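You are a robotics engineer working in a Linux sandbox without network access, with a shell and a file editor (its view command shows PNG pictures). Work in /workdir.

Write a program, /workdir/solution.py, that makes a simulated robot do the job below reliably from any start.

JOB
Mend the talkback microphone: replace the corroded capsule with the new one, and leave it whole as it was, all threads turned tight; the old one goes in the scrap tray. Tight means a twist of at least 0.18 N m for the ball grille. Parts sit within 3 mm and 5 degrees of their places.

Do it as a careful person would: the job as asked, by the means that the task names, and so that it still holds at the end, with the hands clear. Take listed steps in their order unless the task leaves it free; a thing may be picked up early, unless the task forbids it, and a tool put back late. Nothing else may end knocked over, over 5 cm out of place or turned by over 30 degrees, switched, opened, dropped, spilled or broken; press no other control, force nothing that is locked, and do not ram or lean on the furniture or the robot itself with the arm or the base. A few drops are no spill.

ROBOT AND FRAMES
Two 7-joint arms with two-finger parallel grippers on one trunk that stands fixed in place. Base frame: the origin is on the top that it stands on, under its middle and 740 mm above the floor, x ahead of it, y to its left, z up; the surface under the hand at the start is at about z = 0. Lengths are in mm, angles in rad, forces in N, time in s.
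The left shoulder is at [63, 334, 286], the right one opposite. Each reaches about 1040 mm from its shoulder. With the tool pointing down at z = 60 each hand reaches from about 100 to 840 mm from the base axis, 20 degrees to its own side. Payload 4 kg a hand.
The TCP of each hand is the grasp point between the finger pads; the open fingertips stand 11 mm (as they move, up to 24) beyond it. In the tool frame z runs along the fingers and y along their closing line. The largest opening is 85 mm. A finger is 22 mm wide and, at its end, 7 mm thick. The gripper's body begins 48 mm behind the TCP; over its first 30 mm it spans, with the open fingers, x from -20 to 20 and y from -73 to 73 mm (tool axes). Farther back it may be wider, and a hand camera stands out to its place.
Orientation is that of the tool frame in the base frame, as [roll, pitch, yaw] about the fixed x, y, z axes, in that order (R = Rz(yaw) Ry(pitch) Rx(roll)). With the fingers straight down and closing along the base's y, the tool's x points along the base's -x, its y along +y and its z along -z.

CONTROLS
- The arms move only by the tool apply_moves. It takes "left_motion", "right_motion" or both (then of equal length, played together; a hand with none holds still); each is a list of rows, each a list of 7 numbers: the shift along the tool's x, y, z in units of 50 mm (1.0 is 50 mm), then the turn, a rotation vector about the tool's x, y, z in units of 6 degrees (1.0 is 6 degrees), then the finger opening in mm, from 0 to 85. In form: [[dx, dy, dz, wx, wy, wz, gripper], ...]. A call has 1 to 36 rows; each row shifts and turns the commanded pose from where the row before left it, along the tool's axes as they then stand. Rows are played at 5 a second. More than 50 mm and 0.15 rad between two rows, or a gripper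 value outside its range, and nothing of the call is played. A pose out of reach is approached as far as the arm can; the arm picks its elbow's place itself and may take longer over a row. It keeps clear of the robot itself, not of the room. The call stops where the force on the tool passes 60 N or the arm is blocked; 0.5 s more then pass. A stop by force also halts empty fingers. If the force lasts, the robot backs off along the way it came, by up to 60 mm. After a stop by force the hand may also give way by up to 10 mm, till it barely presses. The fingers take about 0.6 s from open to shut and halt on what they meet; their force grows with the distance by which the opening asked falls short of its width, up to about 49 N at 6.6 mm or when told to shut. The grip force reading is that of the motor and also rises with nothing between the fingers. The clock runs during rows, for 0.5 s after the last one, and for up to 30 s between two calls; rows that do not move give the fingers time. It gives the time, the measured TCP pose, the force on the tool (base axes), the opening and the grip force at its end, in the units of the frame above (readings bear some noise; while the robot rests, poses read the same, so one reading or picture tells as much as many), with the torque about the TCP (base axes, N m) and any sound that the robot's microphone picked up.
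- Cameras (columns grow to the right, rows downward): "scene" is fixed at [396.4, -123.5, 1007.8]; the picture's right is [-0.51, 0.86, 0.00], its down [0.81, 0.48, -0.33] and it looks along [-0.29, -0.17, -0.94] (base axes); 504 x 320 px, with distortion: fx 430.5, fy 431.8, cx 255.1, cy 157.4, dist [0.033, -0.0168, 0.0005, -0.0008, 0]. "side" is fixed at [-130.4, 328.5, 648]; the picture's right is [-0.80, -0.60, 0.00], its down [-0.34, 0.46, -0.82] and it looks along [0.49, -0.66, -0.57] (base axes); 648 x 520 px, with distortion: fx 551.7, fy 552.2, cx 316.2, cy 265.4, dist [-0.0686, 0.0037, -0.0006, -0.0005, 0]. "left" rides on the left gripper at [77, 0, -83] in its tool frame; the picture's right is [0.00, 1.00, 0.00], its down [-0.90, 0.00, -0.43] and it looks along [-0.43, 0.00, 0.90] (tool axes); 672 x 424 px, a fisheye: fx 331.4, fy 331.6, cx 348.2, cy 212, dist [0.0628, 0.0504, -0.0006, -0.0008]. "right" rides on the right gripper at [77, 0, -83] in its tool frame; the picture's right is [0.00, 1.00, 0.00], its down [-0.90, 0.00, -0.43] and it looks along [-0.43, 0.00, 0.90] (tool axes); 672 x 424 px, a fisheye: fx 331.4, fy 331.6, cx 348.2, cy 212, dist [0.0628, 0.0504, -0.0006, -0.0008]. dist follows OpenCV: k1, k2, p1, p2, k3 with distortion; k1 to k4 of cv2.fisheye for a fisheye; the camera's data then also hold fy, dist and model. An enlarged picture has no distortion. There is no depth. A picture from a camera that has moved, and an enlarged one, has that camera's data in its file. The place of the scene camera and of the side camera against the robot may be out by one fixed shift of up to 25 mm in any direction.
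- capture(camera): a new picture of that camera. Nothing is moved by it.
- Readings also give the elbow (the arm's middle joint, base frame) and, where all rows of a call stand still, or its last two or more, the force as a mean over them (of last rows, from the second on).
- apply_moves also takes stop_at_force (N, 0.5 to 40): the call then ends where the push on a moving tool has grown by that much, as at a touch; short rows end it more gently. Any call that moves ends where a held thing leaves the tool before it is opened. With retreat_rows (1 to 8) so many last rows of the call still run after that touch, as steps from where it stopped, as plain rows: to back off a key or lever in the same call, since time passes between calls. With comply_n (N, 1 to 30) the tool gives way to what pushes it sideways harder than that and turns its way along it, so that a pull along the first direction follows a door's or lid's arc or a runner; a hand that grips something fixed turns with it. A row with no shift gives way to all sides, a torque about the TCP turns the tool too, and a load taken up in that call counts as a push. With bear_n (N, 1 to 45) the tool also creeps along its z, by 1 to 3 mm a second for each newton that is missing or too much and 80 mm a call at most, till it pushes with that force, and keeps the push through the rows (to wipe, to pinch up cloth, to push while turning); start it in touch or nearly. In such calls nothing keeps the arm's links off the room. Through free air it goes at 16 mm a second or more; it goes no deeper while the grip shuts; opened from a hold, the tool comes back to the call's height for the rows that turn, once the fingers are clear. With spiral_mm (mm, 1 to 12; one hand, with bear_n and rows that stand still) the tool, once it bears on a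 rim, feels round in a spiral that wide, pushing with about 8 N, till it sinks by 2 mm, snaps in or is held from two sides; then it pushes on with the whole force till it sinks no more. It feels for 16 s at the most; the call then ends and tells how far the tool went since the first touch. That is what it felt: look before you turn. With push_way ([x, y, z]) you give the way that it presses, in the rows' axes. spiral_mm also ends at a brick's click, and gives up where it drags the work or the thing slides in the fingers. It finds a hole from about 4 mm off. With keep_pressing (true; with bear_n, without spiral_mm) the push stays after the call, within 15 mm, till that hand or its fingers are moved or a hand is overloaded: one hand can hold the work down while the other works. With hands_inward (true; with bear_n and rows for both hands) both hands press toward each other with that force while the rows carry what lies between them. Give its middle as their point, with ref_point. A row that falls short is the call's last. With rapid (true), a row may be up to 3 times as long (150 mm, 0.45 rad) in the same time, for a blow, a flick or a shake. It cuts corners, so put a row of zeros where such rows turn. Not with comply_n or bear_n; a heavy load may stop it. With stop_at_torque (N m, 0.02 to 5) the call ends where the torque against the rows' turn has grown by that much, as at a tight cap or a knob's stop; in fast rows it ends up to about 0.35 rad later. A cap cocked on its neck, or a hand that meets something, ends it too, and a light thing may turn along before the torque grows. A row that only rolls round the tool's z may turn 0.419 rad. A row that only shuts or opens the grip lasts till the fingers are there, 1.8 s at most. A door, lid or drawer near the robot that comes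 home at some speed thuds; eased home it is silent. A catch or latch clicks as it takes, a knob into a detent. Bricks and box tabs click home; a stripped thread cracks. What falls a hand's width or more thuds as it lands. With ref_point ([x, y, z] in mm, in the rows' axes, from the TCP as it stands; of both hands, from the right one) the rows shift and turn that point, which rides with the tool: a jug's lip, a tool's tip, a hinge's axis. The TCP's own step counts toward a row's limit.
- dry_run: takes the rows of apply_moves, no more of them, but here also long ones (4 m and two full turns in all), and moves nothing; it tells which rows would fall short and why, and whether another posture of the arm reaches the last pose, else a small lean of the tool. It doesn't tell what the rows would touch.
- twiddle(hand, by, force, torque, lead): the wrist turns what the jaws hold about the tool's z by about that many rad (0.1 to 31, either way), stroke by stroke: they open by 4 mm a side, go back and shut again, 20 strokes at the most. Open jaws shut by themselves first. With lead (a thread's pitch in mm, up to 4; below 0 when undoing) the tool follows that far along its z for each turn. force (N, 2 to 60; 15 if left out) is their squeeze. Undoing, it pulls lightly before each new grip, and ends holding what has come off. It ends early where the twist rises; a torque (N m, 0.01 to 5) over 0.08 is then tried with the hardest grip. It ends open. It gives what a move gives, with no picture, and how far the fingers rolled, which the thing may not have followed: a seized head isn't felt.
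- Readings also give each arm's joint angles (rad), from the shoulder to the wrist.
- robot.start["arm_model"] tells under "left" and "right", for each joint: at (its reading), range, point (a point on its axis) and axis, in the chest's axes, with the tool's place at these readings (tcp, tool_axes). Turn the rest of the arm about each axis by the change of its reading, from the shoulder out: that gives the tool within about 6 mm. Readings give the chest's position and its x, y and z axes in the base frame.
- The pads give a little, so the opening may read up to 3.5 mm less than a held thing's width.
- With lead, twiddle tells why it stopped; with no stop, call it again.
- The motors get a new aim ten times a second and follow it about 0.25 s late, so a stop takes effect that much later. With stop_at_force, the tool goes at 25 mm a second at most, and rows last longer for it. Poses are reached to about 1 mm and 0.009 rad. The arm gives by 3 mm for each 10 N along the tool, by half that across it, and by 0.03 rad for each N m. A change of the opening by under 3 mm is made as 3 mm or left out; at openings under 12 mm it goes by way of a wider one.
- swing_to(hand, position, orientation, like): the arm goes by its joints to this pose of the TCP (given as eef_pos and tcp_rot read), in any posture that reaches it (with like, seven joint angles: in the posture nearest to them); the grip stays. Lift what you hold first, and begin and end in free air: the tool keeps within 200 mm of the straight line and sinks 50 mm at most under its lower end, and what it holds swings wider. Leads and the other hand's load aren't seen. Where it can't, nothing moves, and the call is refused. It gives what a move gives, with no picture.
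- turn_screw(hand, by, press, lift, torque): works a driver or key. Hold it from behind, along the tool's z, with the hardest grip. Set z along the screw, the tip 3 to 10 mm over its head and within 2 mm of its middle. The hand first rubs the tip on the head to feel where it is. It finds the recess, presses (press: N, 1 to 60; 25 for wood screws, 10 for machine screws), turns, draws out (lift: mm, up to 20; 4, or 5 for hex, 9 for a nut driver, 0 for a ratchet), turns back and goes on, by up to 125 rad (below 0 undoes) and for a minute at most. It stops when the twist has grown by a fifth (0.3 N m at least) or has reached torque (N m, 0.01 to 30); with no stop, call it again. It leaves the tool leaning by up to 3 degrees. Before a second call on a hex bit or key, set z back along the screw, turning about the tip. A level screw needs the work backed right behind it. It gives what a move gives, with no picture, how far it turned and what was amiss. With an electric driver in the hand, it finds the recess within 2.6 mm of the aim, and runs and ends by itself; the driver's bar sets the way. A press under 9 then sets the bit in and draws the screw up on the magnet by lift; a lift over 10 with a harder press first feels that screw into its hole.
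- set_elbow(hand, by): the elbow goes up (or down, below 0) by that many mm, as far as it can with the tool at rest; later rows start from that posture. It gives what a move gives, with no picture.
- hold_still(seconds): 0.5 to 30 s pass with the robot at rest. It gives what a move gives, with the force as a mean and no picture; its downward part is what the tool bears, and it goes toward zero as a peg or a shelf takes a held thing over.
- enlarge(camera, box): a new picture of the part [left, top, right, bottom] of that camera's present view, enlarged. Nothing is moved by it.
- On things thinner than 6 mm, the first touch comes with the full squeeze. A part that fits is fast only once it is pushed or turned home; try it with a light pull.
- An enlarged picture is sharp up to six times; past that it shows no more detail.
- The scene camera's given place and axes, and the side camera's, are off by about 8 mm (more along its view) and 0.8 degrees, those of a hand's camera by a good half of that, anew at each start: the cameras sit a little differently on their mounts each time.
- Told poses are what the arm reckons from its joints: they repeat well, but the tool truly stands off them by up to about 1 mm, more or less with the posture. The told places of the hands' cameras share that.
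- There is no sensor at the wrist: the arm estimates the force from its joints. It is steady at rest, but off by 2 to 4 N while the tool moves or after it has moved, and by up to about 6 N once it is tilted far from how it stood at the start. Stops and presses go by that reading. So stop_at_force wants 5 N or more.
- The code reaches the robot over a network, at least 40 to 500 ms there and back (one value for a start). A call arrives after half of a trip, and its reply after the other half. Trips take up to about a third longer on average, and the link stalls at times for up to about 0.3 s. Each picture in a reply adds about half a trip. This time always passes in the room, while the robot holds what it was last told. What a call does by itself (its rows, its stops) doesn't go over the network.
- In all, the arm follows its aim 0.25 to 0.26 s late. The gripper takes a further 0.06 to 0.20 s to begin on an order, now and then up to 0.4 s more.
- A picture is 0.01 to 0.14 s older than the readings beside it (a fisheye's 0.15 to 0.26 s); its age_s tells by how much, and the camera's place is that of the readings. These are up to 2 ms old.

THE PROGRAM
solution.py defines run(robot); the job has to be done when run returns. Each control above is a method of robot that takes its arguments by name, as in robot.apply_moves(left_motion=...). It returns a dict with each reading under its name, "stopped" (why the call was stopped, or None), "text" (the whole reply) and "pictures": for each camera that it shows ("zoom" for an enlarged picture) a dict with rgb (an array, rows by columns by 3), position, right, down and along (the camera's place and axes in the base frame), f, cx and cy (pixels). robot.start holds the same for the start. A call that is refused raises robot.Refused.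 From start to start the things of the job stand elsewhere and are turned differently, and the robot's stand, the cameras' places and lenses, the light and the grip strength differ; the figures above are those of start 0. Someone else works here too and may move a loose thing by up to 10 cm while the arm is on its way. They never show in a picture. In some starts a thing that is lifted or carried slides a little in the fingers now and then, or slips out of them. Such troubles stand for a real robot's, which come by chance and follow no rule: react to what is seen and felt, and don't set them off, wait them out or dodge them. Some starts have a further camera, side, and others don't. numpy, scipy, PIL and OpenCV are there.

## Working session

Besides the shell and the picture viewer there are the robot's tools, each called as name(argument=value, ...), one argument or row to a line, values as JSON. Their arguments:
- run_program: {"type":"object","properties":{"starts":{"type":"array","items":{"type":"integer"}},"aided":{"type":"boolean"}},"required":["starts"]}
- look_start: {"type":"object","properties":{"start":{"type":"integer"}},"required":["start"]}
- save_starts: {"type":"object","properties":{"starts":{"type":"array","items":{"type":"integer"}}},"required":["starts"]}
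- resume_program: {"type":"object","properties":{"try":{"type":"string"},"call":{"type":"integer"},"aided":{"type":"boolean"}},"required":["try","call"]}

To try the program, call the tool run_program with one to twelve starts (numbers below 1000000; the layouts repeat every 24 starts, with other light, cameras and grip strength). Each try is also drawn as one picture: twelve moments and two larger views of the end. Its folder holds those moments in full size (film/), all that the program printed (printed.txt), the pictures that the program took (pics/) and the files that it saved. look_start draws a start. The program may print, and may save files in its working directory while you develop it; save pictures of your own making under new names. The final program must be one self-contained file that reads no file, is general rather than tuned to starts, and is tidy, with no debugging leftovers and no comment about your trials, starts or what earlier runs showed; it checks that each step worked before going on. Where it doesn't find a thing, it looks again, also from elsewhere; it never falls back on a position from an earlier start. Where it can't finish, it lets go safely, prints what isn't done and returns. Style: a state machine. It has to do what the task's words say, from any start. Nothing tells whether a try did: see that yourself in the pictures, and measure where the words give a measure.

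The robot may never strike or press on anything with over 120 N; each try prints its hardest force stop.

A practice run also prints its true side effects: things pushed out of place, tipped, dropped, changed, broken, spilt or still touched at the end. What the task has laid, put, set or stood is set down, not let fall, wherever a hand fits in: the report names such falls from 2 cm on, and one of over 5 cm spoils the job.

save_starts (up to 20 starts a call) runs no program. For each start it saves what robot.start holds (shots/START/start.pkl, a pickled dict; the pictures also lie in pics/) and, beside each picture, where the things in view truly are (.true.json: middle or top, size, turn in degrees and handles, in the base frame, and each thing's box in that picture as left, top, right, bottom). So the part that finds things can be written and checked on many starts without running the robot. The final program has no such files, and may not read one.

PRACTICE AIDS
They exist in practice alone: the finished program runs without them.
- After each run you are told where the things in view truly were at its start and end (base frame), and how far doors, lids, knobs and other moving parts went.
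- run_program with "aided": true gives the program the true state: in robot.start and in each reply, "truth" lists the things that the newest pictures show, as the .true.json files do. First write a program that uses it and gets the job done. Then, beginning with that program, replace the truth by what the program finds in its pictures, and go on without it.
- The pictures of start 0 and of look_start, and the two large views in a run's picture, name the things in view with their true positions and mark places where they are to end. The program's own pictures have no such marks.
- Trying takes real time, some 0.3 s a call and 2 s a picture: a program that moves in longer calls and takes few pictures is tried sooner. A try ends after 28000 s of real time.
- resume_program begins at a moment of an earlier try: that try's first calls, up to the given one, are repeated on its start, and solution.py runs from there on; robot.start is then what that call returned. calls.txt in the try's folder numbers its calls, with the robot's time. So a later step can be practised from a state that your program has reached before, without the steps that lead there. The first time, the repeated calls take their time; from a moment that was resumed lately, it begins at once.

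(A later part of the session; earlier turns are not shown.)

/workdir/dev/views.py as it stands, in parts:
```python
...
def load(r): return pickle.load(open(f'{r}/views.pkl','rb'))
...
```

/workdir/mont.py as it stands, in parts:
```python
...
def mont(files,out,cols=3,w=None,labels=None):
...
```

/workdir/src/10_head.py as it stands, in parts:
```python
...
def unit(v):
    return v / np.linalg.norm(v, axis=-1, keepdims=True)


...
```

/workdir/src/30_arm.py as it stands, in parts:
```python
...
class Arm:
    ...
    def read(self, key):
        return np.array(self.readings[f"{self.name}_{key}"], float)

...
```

View /workdir/v/views.png

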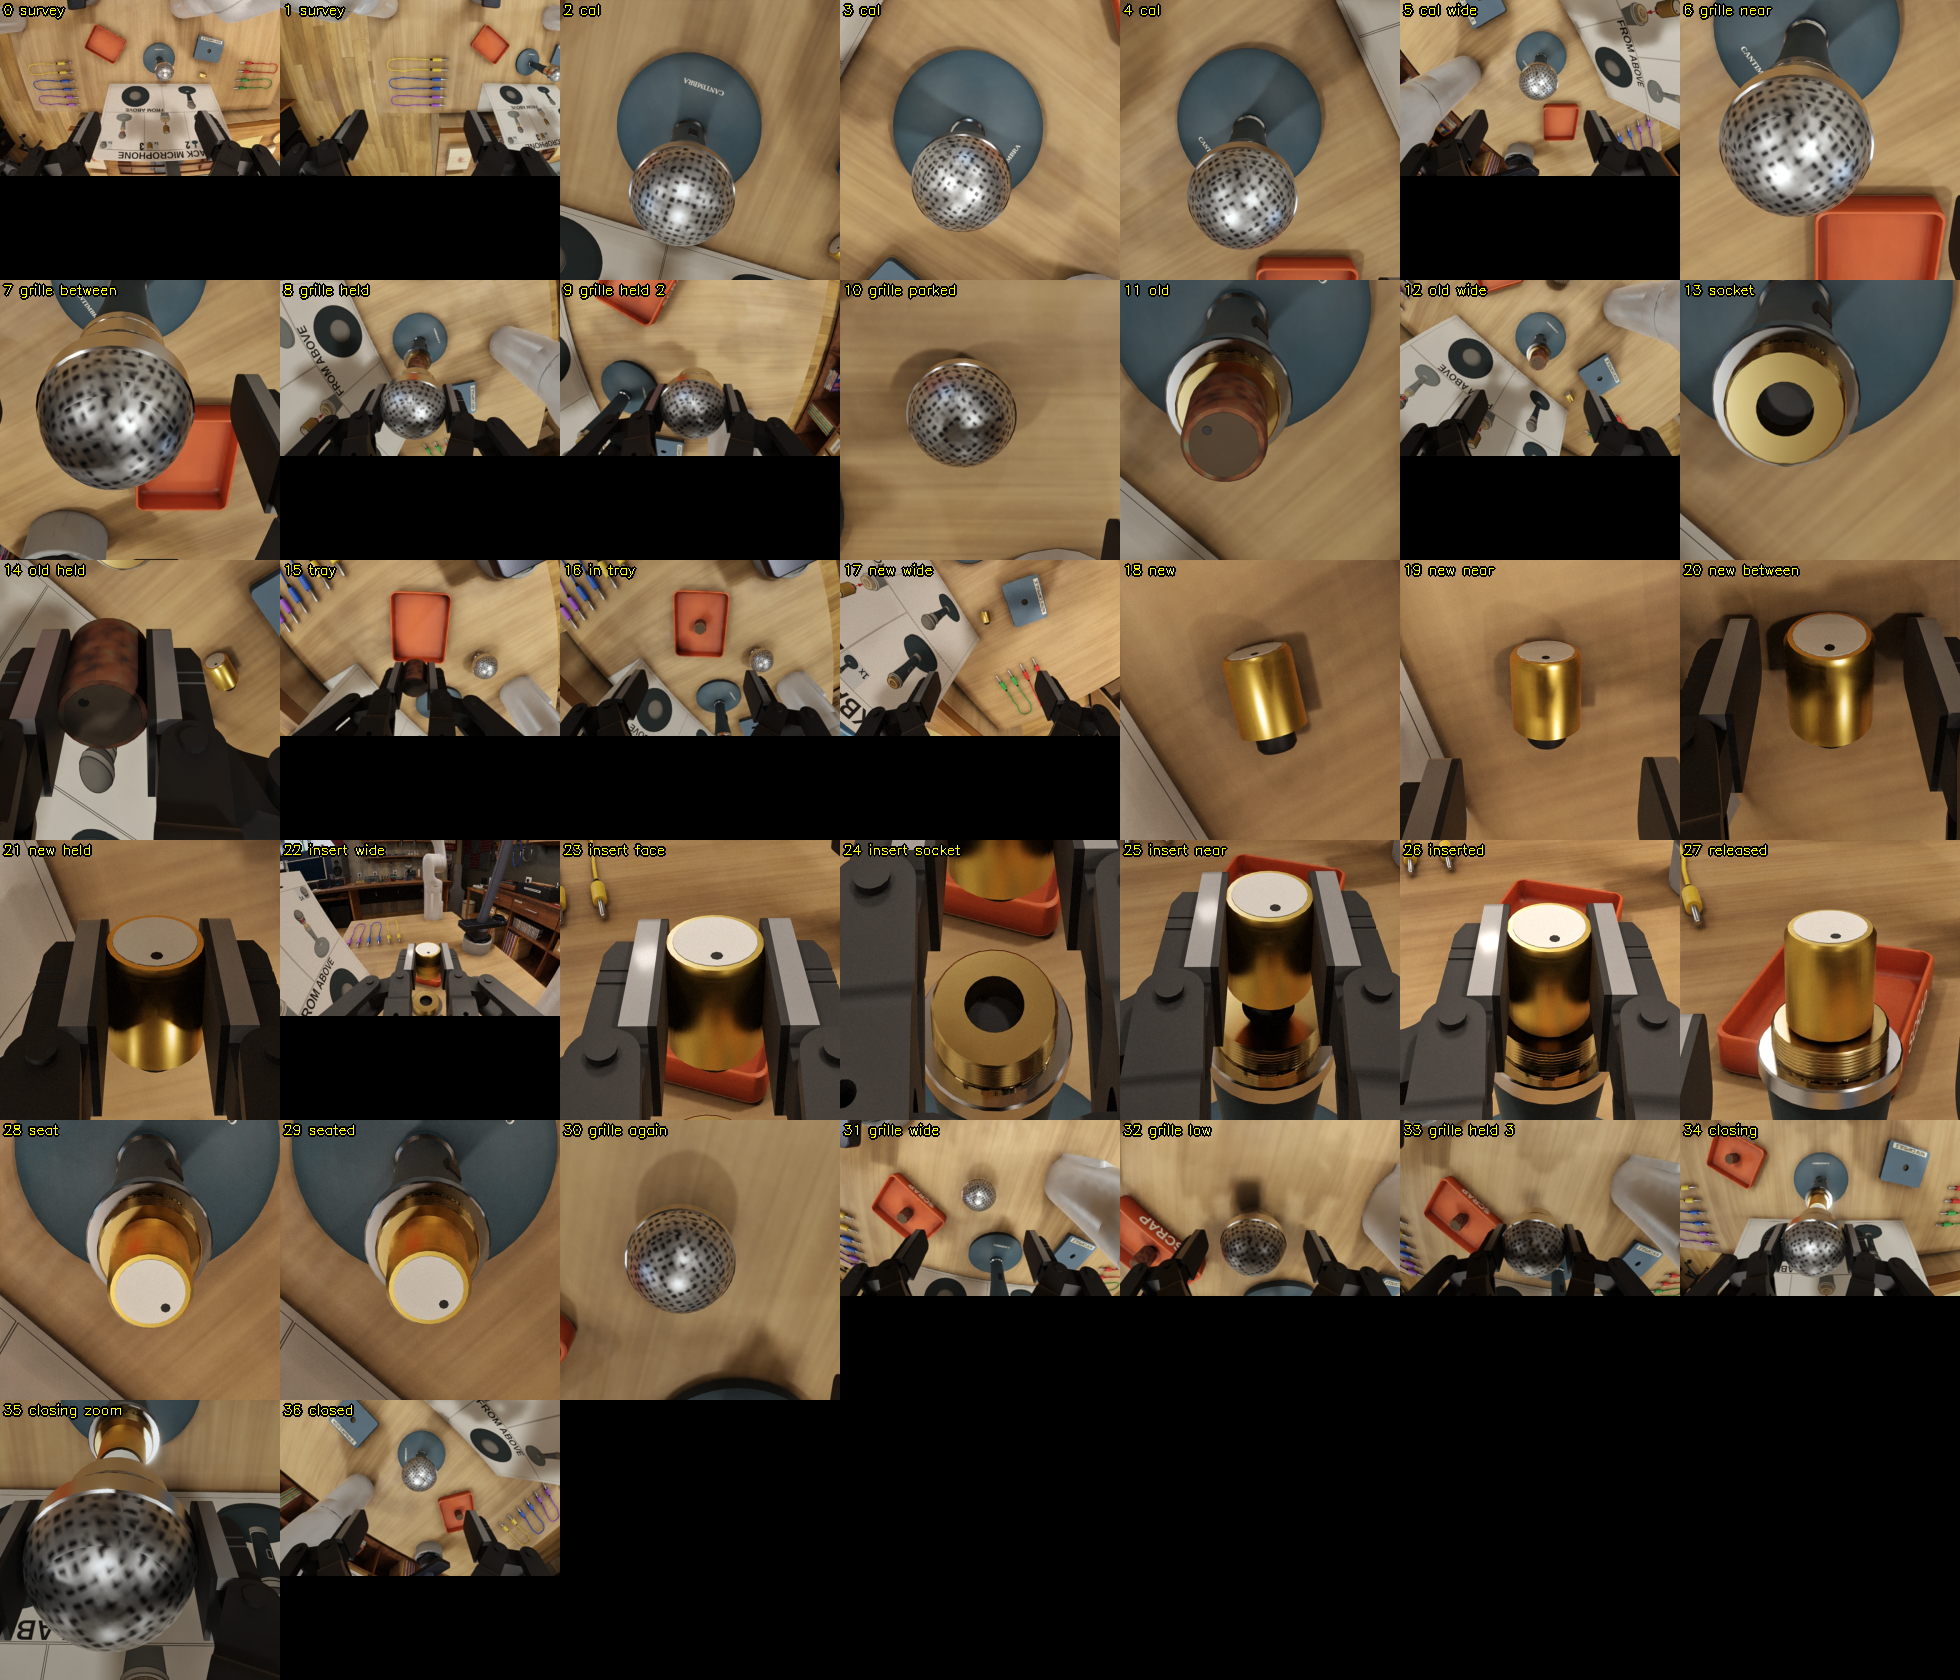

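```bash
cd /workdir && cat > dev/data.py <<'E'
import pickle,glob,sys,cv2,numpy as np
sys.path.insert(0,'/workdir'); from mont import mont
np.set_printoptions(precision=2,suppress=True,linewidth=200)
def runs(pat='runs/01[47]*'):
    for f in sorted(glob.glob('/workdir/'+pat+'/views.pkl')):
        yield f.split('/')[-2], pickle.load(open(f,'rb'))
def tagged(tags,pat='runs/01[47]*'):
    for n,V in runs(pat):
        for i,v in enumerate(V):
            if v['tag'] in tags: yield f"{n.split('start')[1]}:{i}",v
def bgr(v): return np.ascontiguousarray(v['pic']['rgb'][...,::-1])
def lib(*parts):
    import types; m=types.ModuleType('S'); sys.modules['S']=m
    exec(compile(''.join(open(f).read() for p in parts for f in glob.glob(f'/workdir/src/{p}*')),'S','exec'),m.__dict__); return m
E
python3 - <<'E'
import sys; sys.path.insert(0,'dev'); from data import *
L=list(tagged(['new','new near']))
L=[x for x in L if x[1]['tag']=='new']+[x for x in L if x[1]['tag']!='new'][::2]
mont([bgr(v) for n,v in L],'v/a.png',7,270,[n+' '+v['tag'] for n,v in L])
for n,V in runs():
    print(n,[np.median(v['pic']['rgb'].reshape(-1,3),0).astype(int).tolist() for v in V if v['tag'] in('cal','grille parked','new')][:5])
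E
grep -E "do |probe|break|undo" runs/017_start25/printed.txt | cut -c1-330
```

```text
014_start5 [[223, 179, 123], [236, 189, 131], [184, 144, 98], [213, 169, 110], [176, 135, 85]]
017_start13 [[188, 156, 112], [209, 174, 127], [175, 143, 104], [202, 167, 118]]
017_start24 [[184, 135, 92], [174, 133, 87], [184, 140, 90], [174, 134, 86], [215, 167, 108]]
017_start25 [[145, 119, 86], [166, 135, 100], [150, 121, 87], [152, 123, 84], [139, 104, 66]]
017_start26 [[161, 122, 91], [154, 116, 87], [166, 124, 92], [160, 122, 84], [169, 140, 98]]
017_start28 [[155, 126, 88], [170, 136, 96], [159, 125, 87], [160, 127, 85], [171, 141, 93]]
017_start30 [[182, 135, 89], [195, 146, 98], [201, 150, 101], [165, 116, 70], [193, 154, 102]]
017_start34 [[154, 117, 75], [155, 117, 77], [161, 119, 78], [149, 111, 70], [160, 121, 77]]
017_start35 [[130, 105, 76], [143, 115, 85], [143, 113, 82], [150, 120, 85], [143, 115, 80]]
  59.1 break [0.4 1.2 5.6] [ 0.09 -0.05 -0.21 -0.29 -0.4  -0.35 -0.36 -0.36] ([255.0, 250.0, 156.0], -43.0, 0) ([255.0, 250.0, 68.0], -90.0, 0)
  66.6 undo [255.5 250.  163.7] 50.8 [ 2.7  2.6 -6. ] ([255.0, 250.0, 157.0], -149.0, 0) ([255.0, 250.0, 68.0], -90.0, 0)
  82.2 undo [255.5 249.9 163.5] 51.9 [ 1.5  0.8 -5.8] ([255.0, 250.0, 158.0], 149.0, 0) ([255.0, 250.0, 68.0], -90.0, 0)
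  98.5 undo [255.5 250.3 164.2] 50.8 [ 2.2  3.2 -7.8] ([255.0, 250.0, 159.0], 85.0, 0) ([255.0, 250.0, 68.0], -90.0, 0)
 114.5 undo [254.7 250.1 166.6] 50.8 [ 1.8  1.5 -1.7] ([254.0, 249.0, 163.0], 23.0, 0) ([255.0, 250.0, 68.0], -90.0, 0)
 274.0 do 4.928 [ 0.18  0.08 -0.05  0.05  0.19] [  0.2   3.9 -11.7] ([254.0, 253.0, 159.0], 148.0, 1) ([253.0, 254.0, 69.0], -110.0, 1) 
 291.4 do 9.165000000000001 [0.07 0.01 0.13 0.12 0.06] [-2.8  5.1  4.6] ([252.0, 251.0, 158.0], -96.0, 0) ([252.0, 251.0, 68.0], -108.0, 0) 
 308.3 do 13.385000000000002 [0.03 0.04 0.24 0.11 0.19] [-4.3  4.1  5.4] ([252.0, 252.0, 157.0], 24.0, 0) ([252.0, 252.0, 68.0], -108.0, 0) 
 328.8 do 17.67400000000001 [0.15 0.2  0.18 0.2  0.19 0.17 0.15 0.23 0.3  0.14 0.1 ] [-1.9  6.2  2.1] ([252.0, 252.0, 156.0], 142.0, 0) ([252.0, 252.0, 68.0], -109.0, 0) 
 349.8 probe 20.214000000000024 0.31000000000000005 [0.37 0.45 0.43 0.45] ([256.0, 253.0, 156.0], -1.0, 0) ([256.0, 253.0, 68.0], -142.0, 0)
 349.8 do 20.214000000000024 [0.29 0.2  0.15 0.15 0.08 0.13 0.32 0.34 0.46] [0.3 3.8 3. ] ([256.0, 253.0, 156.0], -1.0, 0) ([256.0, 253.0, 68.0], -142.0, 0) 
```

View /workdir/v/a.png

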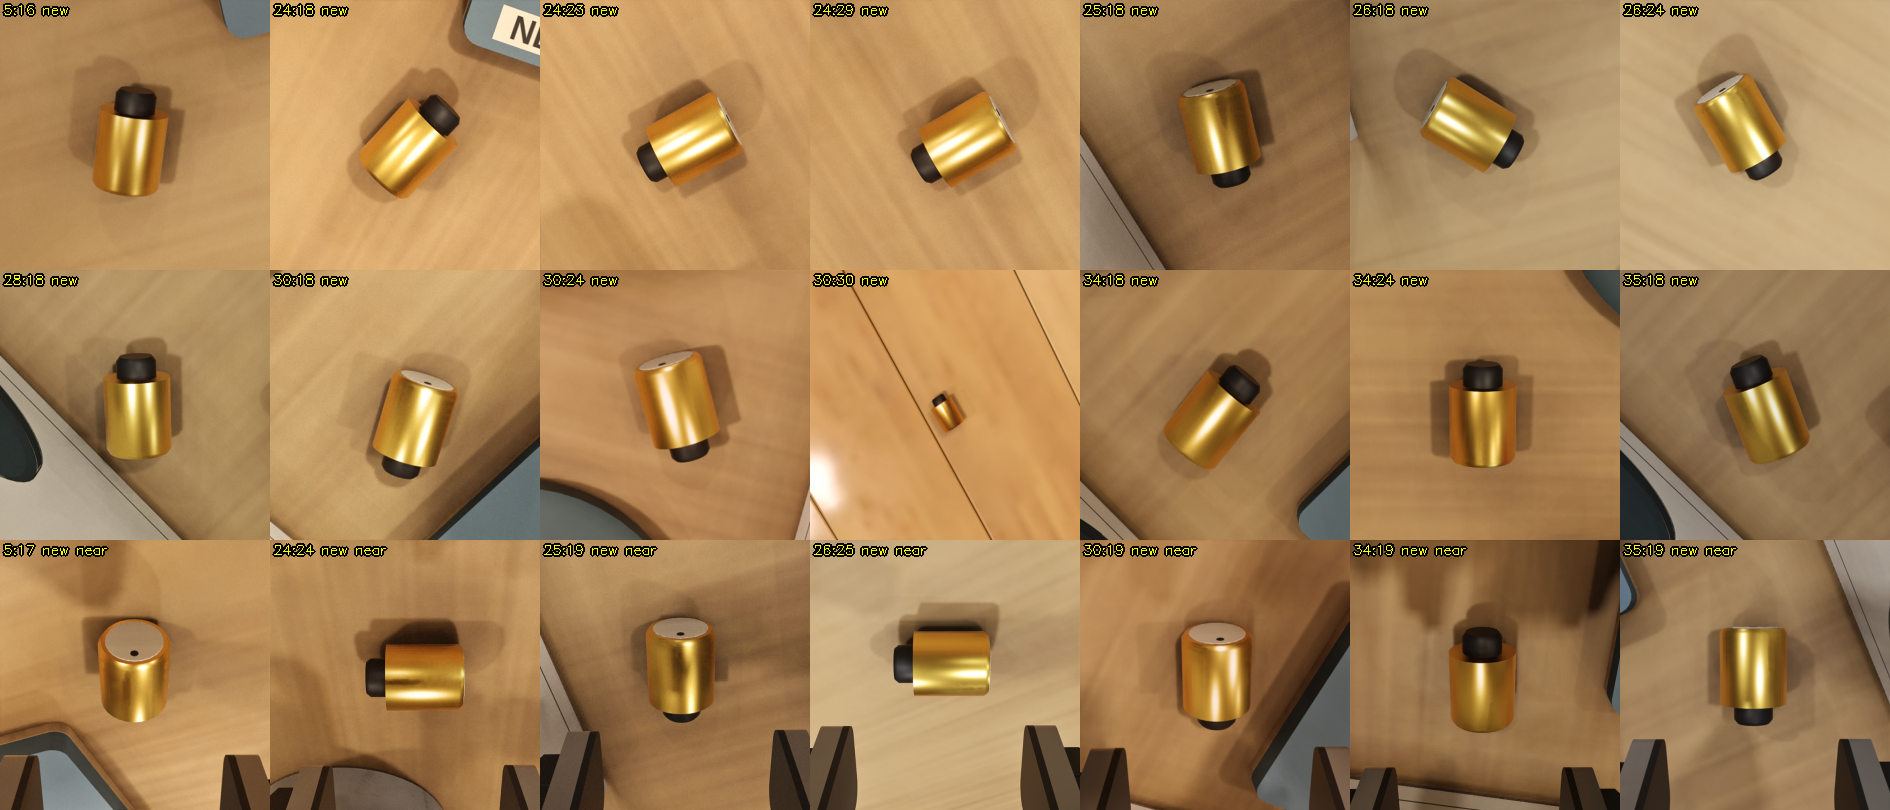

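```bash
cd /workdir && grep -hE "PRESS|corroded capsule', 'centre|new capsule', 'centre.*'tilt': [0-9]," runs/014_start5/printed.txt runs/017_start25/printed.txt | cut -c1-200; ls runs/00*/pics runs/01[0-2]*/pics 2>/dev/null | head -40
python3 - <<'E'
import sys; sys.path.insert(0,'dev'); from data import *
import math
def project(pic,P):
    v=P-pic['position']; x,y,z=v@pic['right'],v@pic['down'],v@pic['along']; k=pic['dist']
    r=np.hypot(x,y)+1e-9; th=np.arctan2(r,z); td=th*(1+k[0]*th**2+k[1]*th**4+k[2]*th**6+k[3]*th**8)
    return pic['f']*x/r*td+pic['cx'],pic['fy']*y/r*td+pic['cy']
out=[]
for n,v in tagged(['survey']):
    L=v['all'].get('microphone leaflet')
    if not L or abs(v['pos'][1]-L['centre'][1])>80: continue
    yaw=math.radians(L['yaw']+90); h=np.array([math.cos(yaw),math.sin(yaw),0]); s=np.array([-h[1],h[0],0]); foot=np.array([*L['centre'][:2],0])-72*h
    up=h*math.sin(.349)+np.array([0,0,math.cos(.349)])
    a,b=np.meshgrid(np.arange(220,-220,-.5),np.arange(310,-10,-.5)); P=foot+a[...,None]*s+b[...,None]*up
    u,w=project(v['pic'],P); out.append(cv2.remap(bgr(v),u.astype('f'),w.astype('f'),cv2.INTER_CUBIC))
mont(out[:2],'v/a.png',2,880)
E
```

```text
 236.2 {'name': 'corroded capsule', 'centre': [256.0, 247.0, 146.0], 'size': [23.0, 23.0, 33.0], 'yaw': 60.0, 'tilt': 0, 'foot_top_z': [129.0, 162.0]}
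 250.6 {'name': 'corroded capsule', 'centre': [257.0, 246.0, 191.0], 'size': [23.0, 23.0, 33.0], 'yaw': 60.0, 'tilt': 0, 'foot_top_z': [175.0, 208.0]} {'name': 'talkback microphone', 'centre': [256.0,
 253.9 {'name': 'corroded capsule', 'centre': [233.0, 59.0, 151.0], 'size': [23.0, 23.0, 33.0], 'yaw': 60.0, 'tilt': 0, 'foot_top_z': [134.0, 167.0]}
 266.6 {'name': 'corroded capsule', 'centre': [233.0, 58.0, 21.0], 'size': [23.0, 23.0, 33.0], 'yaw': 60.0, 'tilt': 0, 'foot_top_z': [4.0, 37.0]}
 311.5 {'name': 'new capsule', 'centre': [256.0, 247.0, 193.0], 'size': [23.0, 23.0, 33.0], 'yaw': 75.0, 'tilt': 0, 'foot_top_z': [176.0, 209.0]} {'name': 'talkback microphone', 'centre': [256.0, 247.
 313.9 {'name': 'new capsule', 'centre': [256.0, 247.0, 158.0], 'size': [23.0, 23.0, 33.0], 'yaw': 75.0, 'tilt': 0, 'foot_top_z': [141.0, 174.0]}
 318.0 {'name': 'new capsule', 'centre': [256.0, 247.0, 147.0], 'size': [23.0, 23.0, 33.0], 'yaw': 75.0, 'tilt': 0, 'foot_top_z': [130.0, 163.0]}
 321.5 {'name': 'new capsule', 'centre': [256.0, 247.0, 147.0], 'size': [23.0, 23.0, 33.0], 'yaw': 75.0, 'tilt': 0, 'foot_top_z': [130.0, 163.0]}
 351.2 {'name': 'new capsule', 'centre': [256.0, 247.0, 146.0], 'size': [23.0, 23.0, 33.0], 'yaw': 74.0, 'tilt': 0, 'foot_top_z': [129.0, 162.0]}
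 134.9 {'name': 'corroded capsule', 'centre': [255.0, 250.0, 146.0], 'size': [23.0, 23.0, 33.0], 'yaw': -90.0, 'tilt': 0, 'foot_top_z': [129.0, 162.0]}
 152.0 {'name': 'corroded capsule', 'centre': [255.0, 250.0, 241.0], 'size': [23.0, 23.0, 33.0], 'yaw': -90.0, 'tilt': 0, 'foot_top_z': [224.0, 257.0]} {'name': 'talkback microphone', 'centre': [255.0
 168.3 {'name': 'corroded capsule', 'centre': [196.0, 54.0, 21.0], 'size': [23.0, 23.0, 33.0], 'yaw': -75.0, 'tilt': 0, 'foot_top_z': [4.0, 37.0]}
 198.7 {'name': 'new capsule', 'centre': [254.0, 250.0, 192.0], 'size': [23.0, 23.0, 33.0], 'yaw': 77.0, 'tilt': 0, 'foot_top_z': [176.0, 209.0]} {'name': 'talkback microphone', 'centre': [255.0, 250.
 201.4 {'name': 'new capsule', 'centre': [255.0, 251.0, 157.0], 'size': [23.0, 23.0, 33.0], 'yaw': 86.0, 'tilt': 1, 'foot_top_z': [140.0, 174.0]}
 205.1 {'name': 'new capsule', 'centre': [255.0, 250.0, 147.0], 'size': [23.0, 23.0, 33.0], 'yaw': 86.0, 'tilt': 1, 'foot_top_z': [130.0, 164.0]}
 208.6 {'name': 'new capsule', 'centre': [255.0, 250.0, 147.0], 'size': [23.0, 23.0, 33.0], 'yaw': 86.0, 'tilt': 0, 'foot_top_z': [130.0, 163.0]}
 229.5 PRESS [-5.55  3.52 15.94] 186.2 snap
 232.5 {'name': 'new capsule', 'centre': [255.0, 250.0, 146.0], 'size': [23.0, 23.0, 33.0], 'yaw': 86.0, 'tilt': 0, 'foot_top_z': [129.0, 162.0]}
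runs/004_start3/pics:
000_left.json
000_left.png
000_right.json
000_right.png
000_scene.json
000_scene.png
000_side.json
000_side.png
001_zoom.json
001_zoom.png
002_zoom.json
002_zoom.png
003_zoom.json
003_zoom.png
004_zoom.json
004_zoom.png
005_zoom.json
005_zoom.png
006_zoom.json
006_zoom.png
007_zoom.json
007_zoom.png
008_zoom.json
008_zoom.png
009_zoom.json
009_zoom.png

runs/005_start3/pics:
000_left.json
000_left.png
000_right.json
000_right.png
000_scene.json
000_scene.png
000_side.json
000_side.png
003_left.json
003_left.png
005_zoom.json
```

View /workdir/v/a.png

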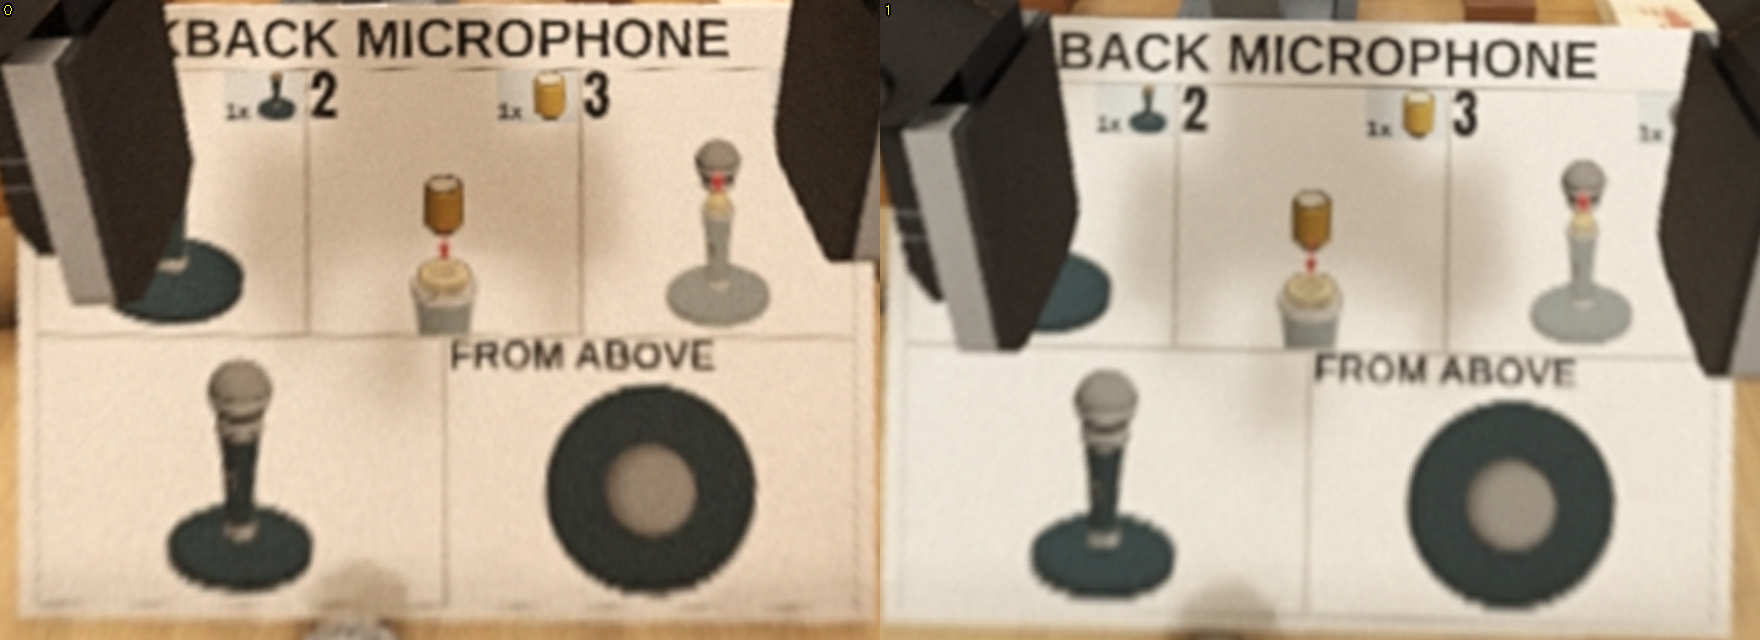

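```bash
cd /workdir && cat > src/40_view.py <<'E'


# ---------------------------------------------------------------- pictures and outlines

# Tints are weights on the logarithms of red, green and blue, scaled so that the named
# colour stands out from its usual background by one or more.
TEAL, GREY = np.array([-2.0, 0.0, 2.0]), np.array([-4.0, 0.0, 4.0])
GOLD, RED = np.array([0.0, 5.0, -5.0]), np.array([3.0, -3.0, 0.0])
DARK, BROWN = np.array([-1.0, -1.0, 0.0]), np.array([1.0, -3.0, 0.0])


class View:
    """A picture and its camera, set right by the error of the mount (shift and turn)."""

    def __init__(self, picture, mount):
        self.picture = picture
        told = np.array([picture["right"], picture["down"], picture["along"]])
        self.eye = picture["position"] + mount[:3] @ told
        self.axes = Rotation.from_rotvec(mount[3:]).as_matrix() @ told
        self.colours = np.log(cv2.GaussianBlur(np.float32(picture["rgb"]), (0, 0), 0.7) + 12)

    def project(self, points):
        picture = self.picture
        x, y, z = np.moveaxis((points - self.eye) @ self.axes.T, -1, 0)
        if picture.get("model") == "fisheye":
            off = np.hypot(x, y) + 1e-9
            angle = np.minimum(np.arctan2(off, z), 1.4)
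            scale = angle * np.polyval([*picture["dist"][::-1], 1], angle ** 2) / off
        else:
            scale = 1 / np.maximum(z, 1)
        return (picture["cx"] + picture["f"] * x * scale,
                picture["cy"] + picture.get("fy", picture["f"]) * y * scale)

    def sample(self, points):
        """The log colours that the points show; NaN outside the picture."""
        u, v = (np.float32(c).reshape(len(points), -1) for c in self.project(points))
        colours = cv2.remap(self.colours, u, v, cv2.INTER_LINEAR, borderValue=(np.nan,) * 3)
        return colours.reshape(points.shape)


def edge(points, tangents, inside, eye, tint):
    """A piece of outline: its points, their outward normals as seen from the eye, its tint."""
    normals = unit(np.cross(tangents, eye - points))
    normals *= np.sign((normals * (points - inside[:, None])).sum(-1, keepdims=True))
    return points, normals, np.tile(tint, (points.shape[1], 1))


def arc(middle, first, second, radius, angles):
    cos, sin = np.cos(angles)[:, None], np.sin(angles)[:, None]
    first, second = first[:, None], second[:, None]
    return middle[:, None] + radius * (cos * first + sin * second), cos * second - sin * first


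def ring(middle, normal, radius, eye, tint):
    first = unit(np.cross(normal + 0 * middle, [0.6, 0.8, 0.013]))
    angles = np.linspace(0, math.tau, 72, endpoint=False)
    return [edge(*arc(middle, first, np.cross(normal, first), radius, angles), middle, eye, tint)]


def ball(middle, radius, eye, tint):
    line = eye - middle
    share = radius ** 2 / (line ** 2).sum(-1, keepdims=True)
    return ring(middle + share * line, unit(line), radius * np.sqrt(1 - share[:, None]), eye, tint)


def segment(start, end, inside, eye, tint, count):
    line = (end - start)[:, None]
    return edge(start[:, None] + np.linspace(0.1, 0.9, count)[:, None] * line, line, inside, eye, tint)


def barrel(start, end, radius, eye, tint, count):
    """The side of a cylinder that faces the eye: two straight edges and two half rims."""
    middle = (start + end) / 2
    side = unit(np.cross(end - start, eye - middle))
    front = unit(np.cross(side, end - start))
    angles = np.linspace(0.4, math.pi - 0.4, count)
    inside = middle + radius * front
    return ([segment(start + s * side, end + s * side, middle, eye, tint, count) for s in (-radius, radius)]
            + [edge(*arc(rim, side, front, radius, angles), inside, eye, tint) for rim in (start, end)])


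def trace(view, outline, guesses):
    return [np.concatenate(part, -2) for part in zip(*outline(guesses, view))]


def agreement(views, outline, guesses, reach):
    """For each guess, the share of its outline that the pictures bear out within reach."""
    scores = []
    for view in views:
        for batch in np.array_split(guesses, 1 + len(guesses) // 2000):
            points, normals, tints = trace(view, outline, batch)
            step = view.sample(points - reach * normals) - view.sample(points + reach * normals)
            scores.append(np.nan_to_num(np.clip((step * tints).sum(-1), -1, 1)).mean(1))
    return np.concatenate(scores).reshape(len(views), -1).mean(0)


def refine(views, outline, guess, reach, spread=1e3):
    """Draw the outline onto the nearest edges; spread is how far the guess may be off."""
    best = guess
    for width in np.geomspace(reach, 0.8, 5):
        offsets, found = np.linspace(-1.25, 1.25, 41) * width, []
        for view in views:
            points, normals, tints = trace(view, outline, best[None])
            points, normals = points[0], normals[0]
            profile = view.sample(points[:, None] + offsets[:, None] * normals[:, None])
            sums = np.cumsum((profile * tints[:, None]).sum(-1), 1)
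            step = np.nan_to_num(2 * sums[:, 4:-4] - sums[:, :-8] - sums[:, 8:]) / 4
            peak = np.maximum(step - 0.7 * step.max(1, keepdims=True), 0) ** 2 + 1e-12
            shift = peak @ (offsets[4:-4] + offsets[21] / 2) / peak.sum(1)
            found.append((points + shift[:, None] * normals, normals, np.clip(step.max(1), 0, 1)))

        def misfit(trial):
            gaps = [weights * ((trace(view, outline, trial[None])[0][0] - edges) * normals).sum(1)
                    for view, (edges, normals, weights) in zip(views, found)]
            return np.concatenate([*gaps, 0.1 * (trial - guess) / spread])

        best = least_squares(misfit, best, loss="cauchy", f_scale=width / 6, x_scale="jac",
                             max_nfev=8).x
    return best


def grid(*ranges):
    return np.stack(np.meshgrid(*ranges, indexing="ij"), -1).reshape(-1, len(ranges))


def around(value, span, step):
    return value + np.arange(-span, span + step / 2, step)


def fit(views, outline, guesses, reach, spread=1e3):
    """Refine the best of the guesses; give the result and how well it agrees."""
    best = refine(views, outline, guesses[np.argmax(agreement(views, outline, guesses, reach))],
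                  1.5 * reach, spread)
    return best, agreement(views, outline, best[None], reach / 3)[0]
E
cat >> dev/data.py <<'E'
def draw(S,view,outline,p,col=(0,255,0),im=None):
    im=np.ascontiguousarray(view.picture['rgb'][...,::-1]) if im is None else im
    P=S.trace(view,outline,np.array(p,float)[None])[0][0]; u,w=view.project(P)
    for a,b in zip(u,w):
        if abs(a)<3000 and abs(b)<3000: cv2.circle(im,(int(a*16),int(b*16)),24,col,-1,cv2.LINE_AA,4)
    return im
E
cat > dev/t_cal.py <<'E'
import sys; sys.path.insert(0,'/workdir/dev'); from data import *
S=lib(10,20,40); Z=np.zeros(6); R=S.Rotation
def base(g,view,r=None,h=10.):
    mid=np.column_stack([g[:,:2],np.full(len(g),h)])
    return S.ring(mid,S.UP,S.BASE_R,view.eye,S.TEAL)
def cal(h,free):
    def outline(g,view):
        g=g[0]; told=view.axes; eye=view.eye+g[2:5]@told; axes=R.from_rotvec(g[5:8]).as_matrix()@told; M=axes.T@told
        parts=S.ring(np.array([[g[0],g[1],h]]),S.UP,g[8] if free else 60.,eye,S.TEAL)
        return [((p-eye)@M+view.eye,n@M,t) for p,n,t in parts]
    return outline
ims=[]
for n,V in runs():
    vs=[S.View(v['pic'],Z) for v in V if v['tag']=='cal']; m=np.array(V[2]['all']['talkback microphone']['centre'][:2])
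    print(n,m,[S.fit([v],base,S.grid(S.around(m[0],12,4),S.around(m[1],12,4)),4.) for v in vs][0], V[2]['pos'],V[3]['pos'],V[4]['pos'])
    for h,free in ((10,1),(10,0),(5,0)):
        o=cal(h,free); g=S.refine(vs,o,np.array([*m,0,0,0,0,0,0,60.]),12.,np.array([100,100,3,3,3,.006,.006,.006,10]))
        print('   ',h,g[:2]-m,g[2:5],np.degrees(g[5:8]),g[8].round(2),S.agreement(vs,o,g[None],.6))
    ims.append(draw(S,vs[2],o,g))
mont(ims[:3],'v/a.png',3,640)
E
python3 dev/t_cal.py
```

```text
014_start5 [255. 250.] (array([257.02, 253.25]), np.float64(0.745033065478007)) [254.7 250.3 269.9] [255.1 249.8 329.7] [255.2 249.5 250.3]
    10 [0.83 1.86] [1.35 4.16 4.2 ] [-0.99  0.31  0.13] 58.91 [0.73]
    10 [0.85 1.89] [ 1.54  5.59 -2.26] [-0.97  0.34  0.14] 60.0 [0.72]
    5 [0.85 1.89] [1.53 3.42 2.21] [-0.96  0.33  0.14] 60.0 [0.72]
017_start13 [255. 250.] (array([258.11, 252.42]), np.float64(0.7286205689112345)) [254.7 249.8 270.2] [254.9 249.9 330.3] [255.3 249.7 250.4]
    10 [0.83 0.12] [5.97 3.53 5.51] [-1.09  1.18  0.13] 58.45 [0.72]
    10 [0.86 0.13] [ 6.3   5.56 -3.77] [-1.05  1.22  0.12] 60.0 [0.71]
    5 [0.86 0.12] [6.34 3.43 0.73] [-1.06  1.22  0.13] 60.0 [0.71]
017_start24 [ 255. -250.] (array([ 257.38, -250.79]), np.float64(0.755736509958903)) [ 255.2 -250.   270. ] [ 255.5 -249.9  329.4] [ 255.2 -250.2  249.7]
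    10 [0.87 0.92] [-2.17  1.09 -1.77] [-0.17  0.02 -0.03] 60.23 [0.74]
    10 [0.87 0.92] [-2.18  0.8  -0.44] [-0.18  0.02 -0.03] 60.0 [0.74]
    5 [0.87 0.93] [-2.19 -1.36  4.05] [-0.18  0.02 -0.03] 60.0 [0.74]
017_start25 [255. 250.] (array([254.83, 240.44]), np.float64(0.7321559190750122)) [254.7 249.5 269.7] [254.6 250.3 329.9] [255.5 250.6 250.4]
    10 [0.68 0.4 ] [13.82 -1.88 17.9 ] [0.16 0.82 0.12] 57.65 [0.74]
    10 [0.74 0.43] [15.01  0.84  4.24] [0.25 0.93 0.12] 60.0 [0.72]
    5 [0.75 0.42] [14.95 -1.23  8.76] [0.24 0.92 0.1 ] 60.0 [0.72]
017_start26 [255. 250.] (array([249.4 , 244.91]), np.float64(0.7394281890657213)) [254.8 250.4 269.5] [255.7 250.  330.4] [255.1 249.8 251.5]
    10 [-0.67 -1.79] [3.64 3.16 5.26] [0.13 0.29 0.15] 59.93 [0.74]
    10 [-0.67 -1.79] [3.66 3.24 4.83] [0.13 0.29 0.15] 60.0 [0.74]
    5 [-0.66 -1.8 ] [3.6  1.18 9.36] [0.12 0.28 0.14] 60.0 [0.74]
017_start28 [255. 250.] (array([256.86, 250.6 ]), np.float64(0.7343802981906467)) [255.2 250.1 270.4] [254.8 249.3 330.8] [254.9 250.4 250.2]
    10 [0.68 0.41] [ 1.21 -3.81  0.15] [0.41 0.15 0.08] 59.86 [0.74]
    10 [0.68 0.41] [ 1.23 -3.66 -0.67] [0.41 0.15 0.08] 60.0 [0.74]
    5 [0.69 0.41] [ 1.09 -5.76  3.84] [0.41 0.13 0.07] 60.0 [0.74]
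017_start30 [205. 200.] (array([204.73, 199.86]), np.float64(0.6665080785751343)) [205.  200.4 269.6] [205.8 199.4 330.7] [206.4 200.1 250.4]
    10 [1.13 0.2 ] [ 1.56 -1.51  6.84] [0.08 0.26 0.13] 59.66 [0.71]
    10 [1.13 0.2 ] [ 1.62 -1.19  4.85] [0.1  0.27 0.13] 60.0 [0.71]
    5 [1.14 0.19] [ 1.5  -3.23  9.39] [0.08 0.25 0.12] 60.0 [0.71]
017_start34 [205. 200.] (array([207.13, 199.68]), np.float64(0.744479219118754)) [205.1 199.8 269.9] [205.1 199.7 330.8] [204.9 199.8 249.5]
    10 [-0.23  0.3 ] [2.1  0.02 2.08] [-0.34  0.09  0.08] 59.29 [0.75]
    10 [-0.23  0.3 ] [ 2.11  0.72 -2.13] [-0.29  0.09  0.08] 60.0 [0.75]
    5 [-0.23  0.29] [ 2.13 -1.31  2.38] [-0.31  0.09  0.08] 60.0 [0.75]
017_start35 [255. 250.] (array([255.55, 247.4 ]), np.float64(0.7384312285317315)) [255.  249.7 269.8] [254.9 249.8 330.4] [253.8 250.3 249.9]
    10 [0.2  0.04] [ 0.85 -0.39  1.4 ] [ 0.07 -0.27 -0.08] 59.8 [0.75]
    10 [0.19 0.04] [ 0.84 -0.17  0.25] [ 0.08 -0.27 -0.08] 60.0 [0.75]
    5 [0.21 0.03] [ 0.76 -2.22  4.77] [ 0.07 -0.28 -0.09] 60.0 [0.75]
```

View /workdir/v/a.png

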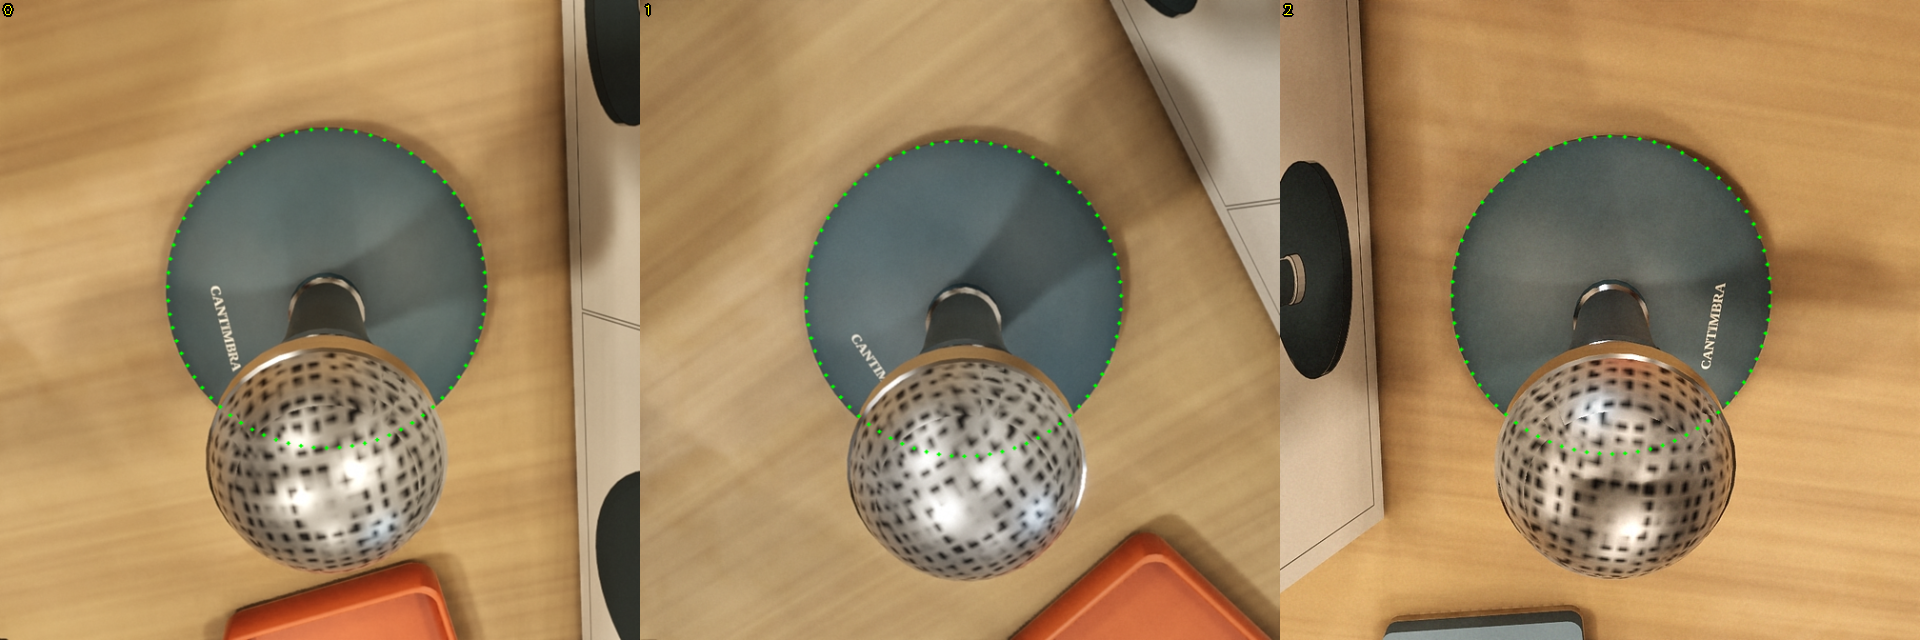

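```bash
cd /workdir && grep -h "IN HAND ball" runs/017*/printed.txt | cut -c1-120 | head -24; python3 - <<'E'
import sys; sys.path.insert(0,'dev'); from data import *
S=lib(10,20,40)
L=list(tagged(['grille near']))[1:5]+list(tagged(['grille parked']))[1:5]
ims=[bgr(v) for n,v in L]
for n,v in L:
    c=S.View(v['pic'],np.zeros(6)).colours@S.GREY; c-=np.median(c[:40]); ims.append(cv2.cvtColor(np.uint8(np.clip(80+c*50,0,255)),cv2.COLOR_GRAY2BGR))
mont(ims[:4]+ims[8:12]+ims[4:8]+ims[12:],'v/a.png',4,400)
E
```

```text
 120.0 IN HAND ball grille grille held [ 0.11 -0.36  3.9 ] 22.0 0 w 51.6 
 124.0 IN HAND ball grille grille held 2 [ 0.9  -0.39  3.8 ] 40.0 0 w 51.6 
 135.0 IN HAND ball grille grille held [-0.55  0.33  4.6 ] 23.0 0 w 52.1 
 142.0 IN HAND ball grille grille held 2 [ 0.14 -0.42  5.5 ] -31.0 0 w 50.8 
 381.2 IN HAND ball grille grille held 3 [ 0.35 -0.17 13.5 ] -31.0 1 w 52.4 
 389.3 IN HAND ball grille closing [ 0.99 -0.12 12.4 ] -29.0 0 w 50.8 
 117.7 IN HAND ball grille grille held [1.04 0.76 3.8 ] 23.0 0 w 50.8 
 121.6 IN HAND ball grille grille held 2 [0.5  0.21 4.4 ] 44.0 0 w 50.8 
 254.5 IN HAND ball grille grille held 3 [0.11 0.04 7.5 ] 45.0 0 w 52.4 snap
 259.1 IN HAND ball grille closing [-0.32 -0.    7.6 ] 30.0 0 w 52.4 
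 156.2 IN HAND ball grille grille held [0.93 0.   4.3 ] -36.0 0 w 50.9 
 161.4 IN HAND ball grille grille held 2 [1.02 0.31 3.9 ] -16.0 1 w 50.9 
 124.9 IN HAND ball grille grille held [-0.6  -0.22  5.3 ] 23.0 0 w 50.8 
 129.1 IN HAND ball grille grille held 2 [ 0.82 -0.3   4.6 ] 44.0 0 w 50.8 
 122.6 IN HAND ball grille grille held [0.88 0.47 4.2 ] 23.0 0 w 52.4 
 128.5 IN HAND ball grille grille held 2 [ 1.13 -0.15  4.4 ] -14.0 0 w 52.4 
 126.2 IN HAND ball grille grille held [ 0.35 -0.54  4.7 ] 23.0 0 w 52.4 
 132.9 IN HAND ball grille grille held 2 [-0.07 -0.08  4.5 ] -15.0 0 w 52.4 
 353.0 IN HAND ball grille grille held 3 [0.27 0.26 7.5 ] -15.0 0 w 52.4 
 359.2 IN HAND ball grille closing [ 0.72 -0.81  7.9 ] 15.0 0 w 52.4 
 137.7 IN HAND ball grille grille held [ 0.5  -0.39  4.6 ] 23.0 0 w 50.9 
 144.0 IN HAND ball grille grille held 2 [-0.22 -0.2   4.9 ] -1.0 0 w 50.9 
```

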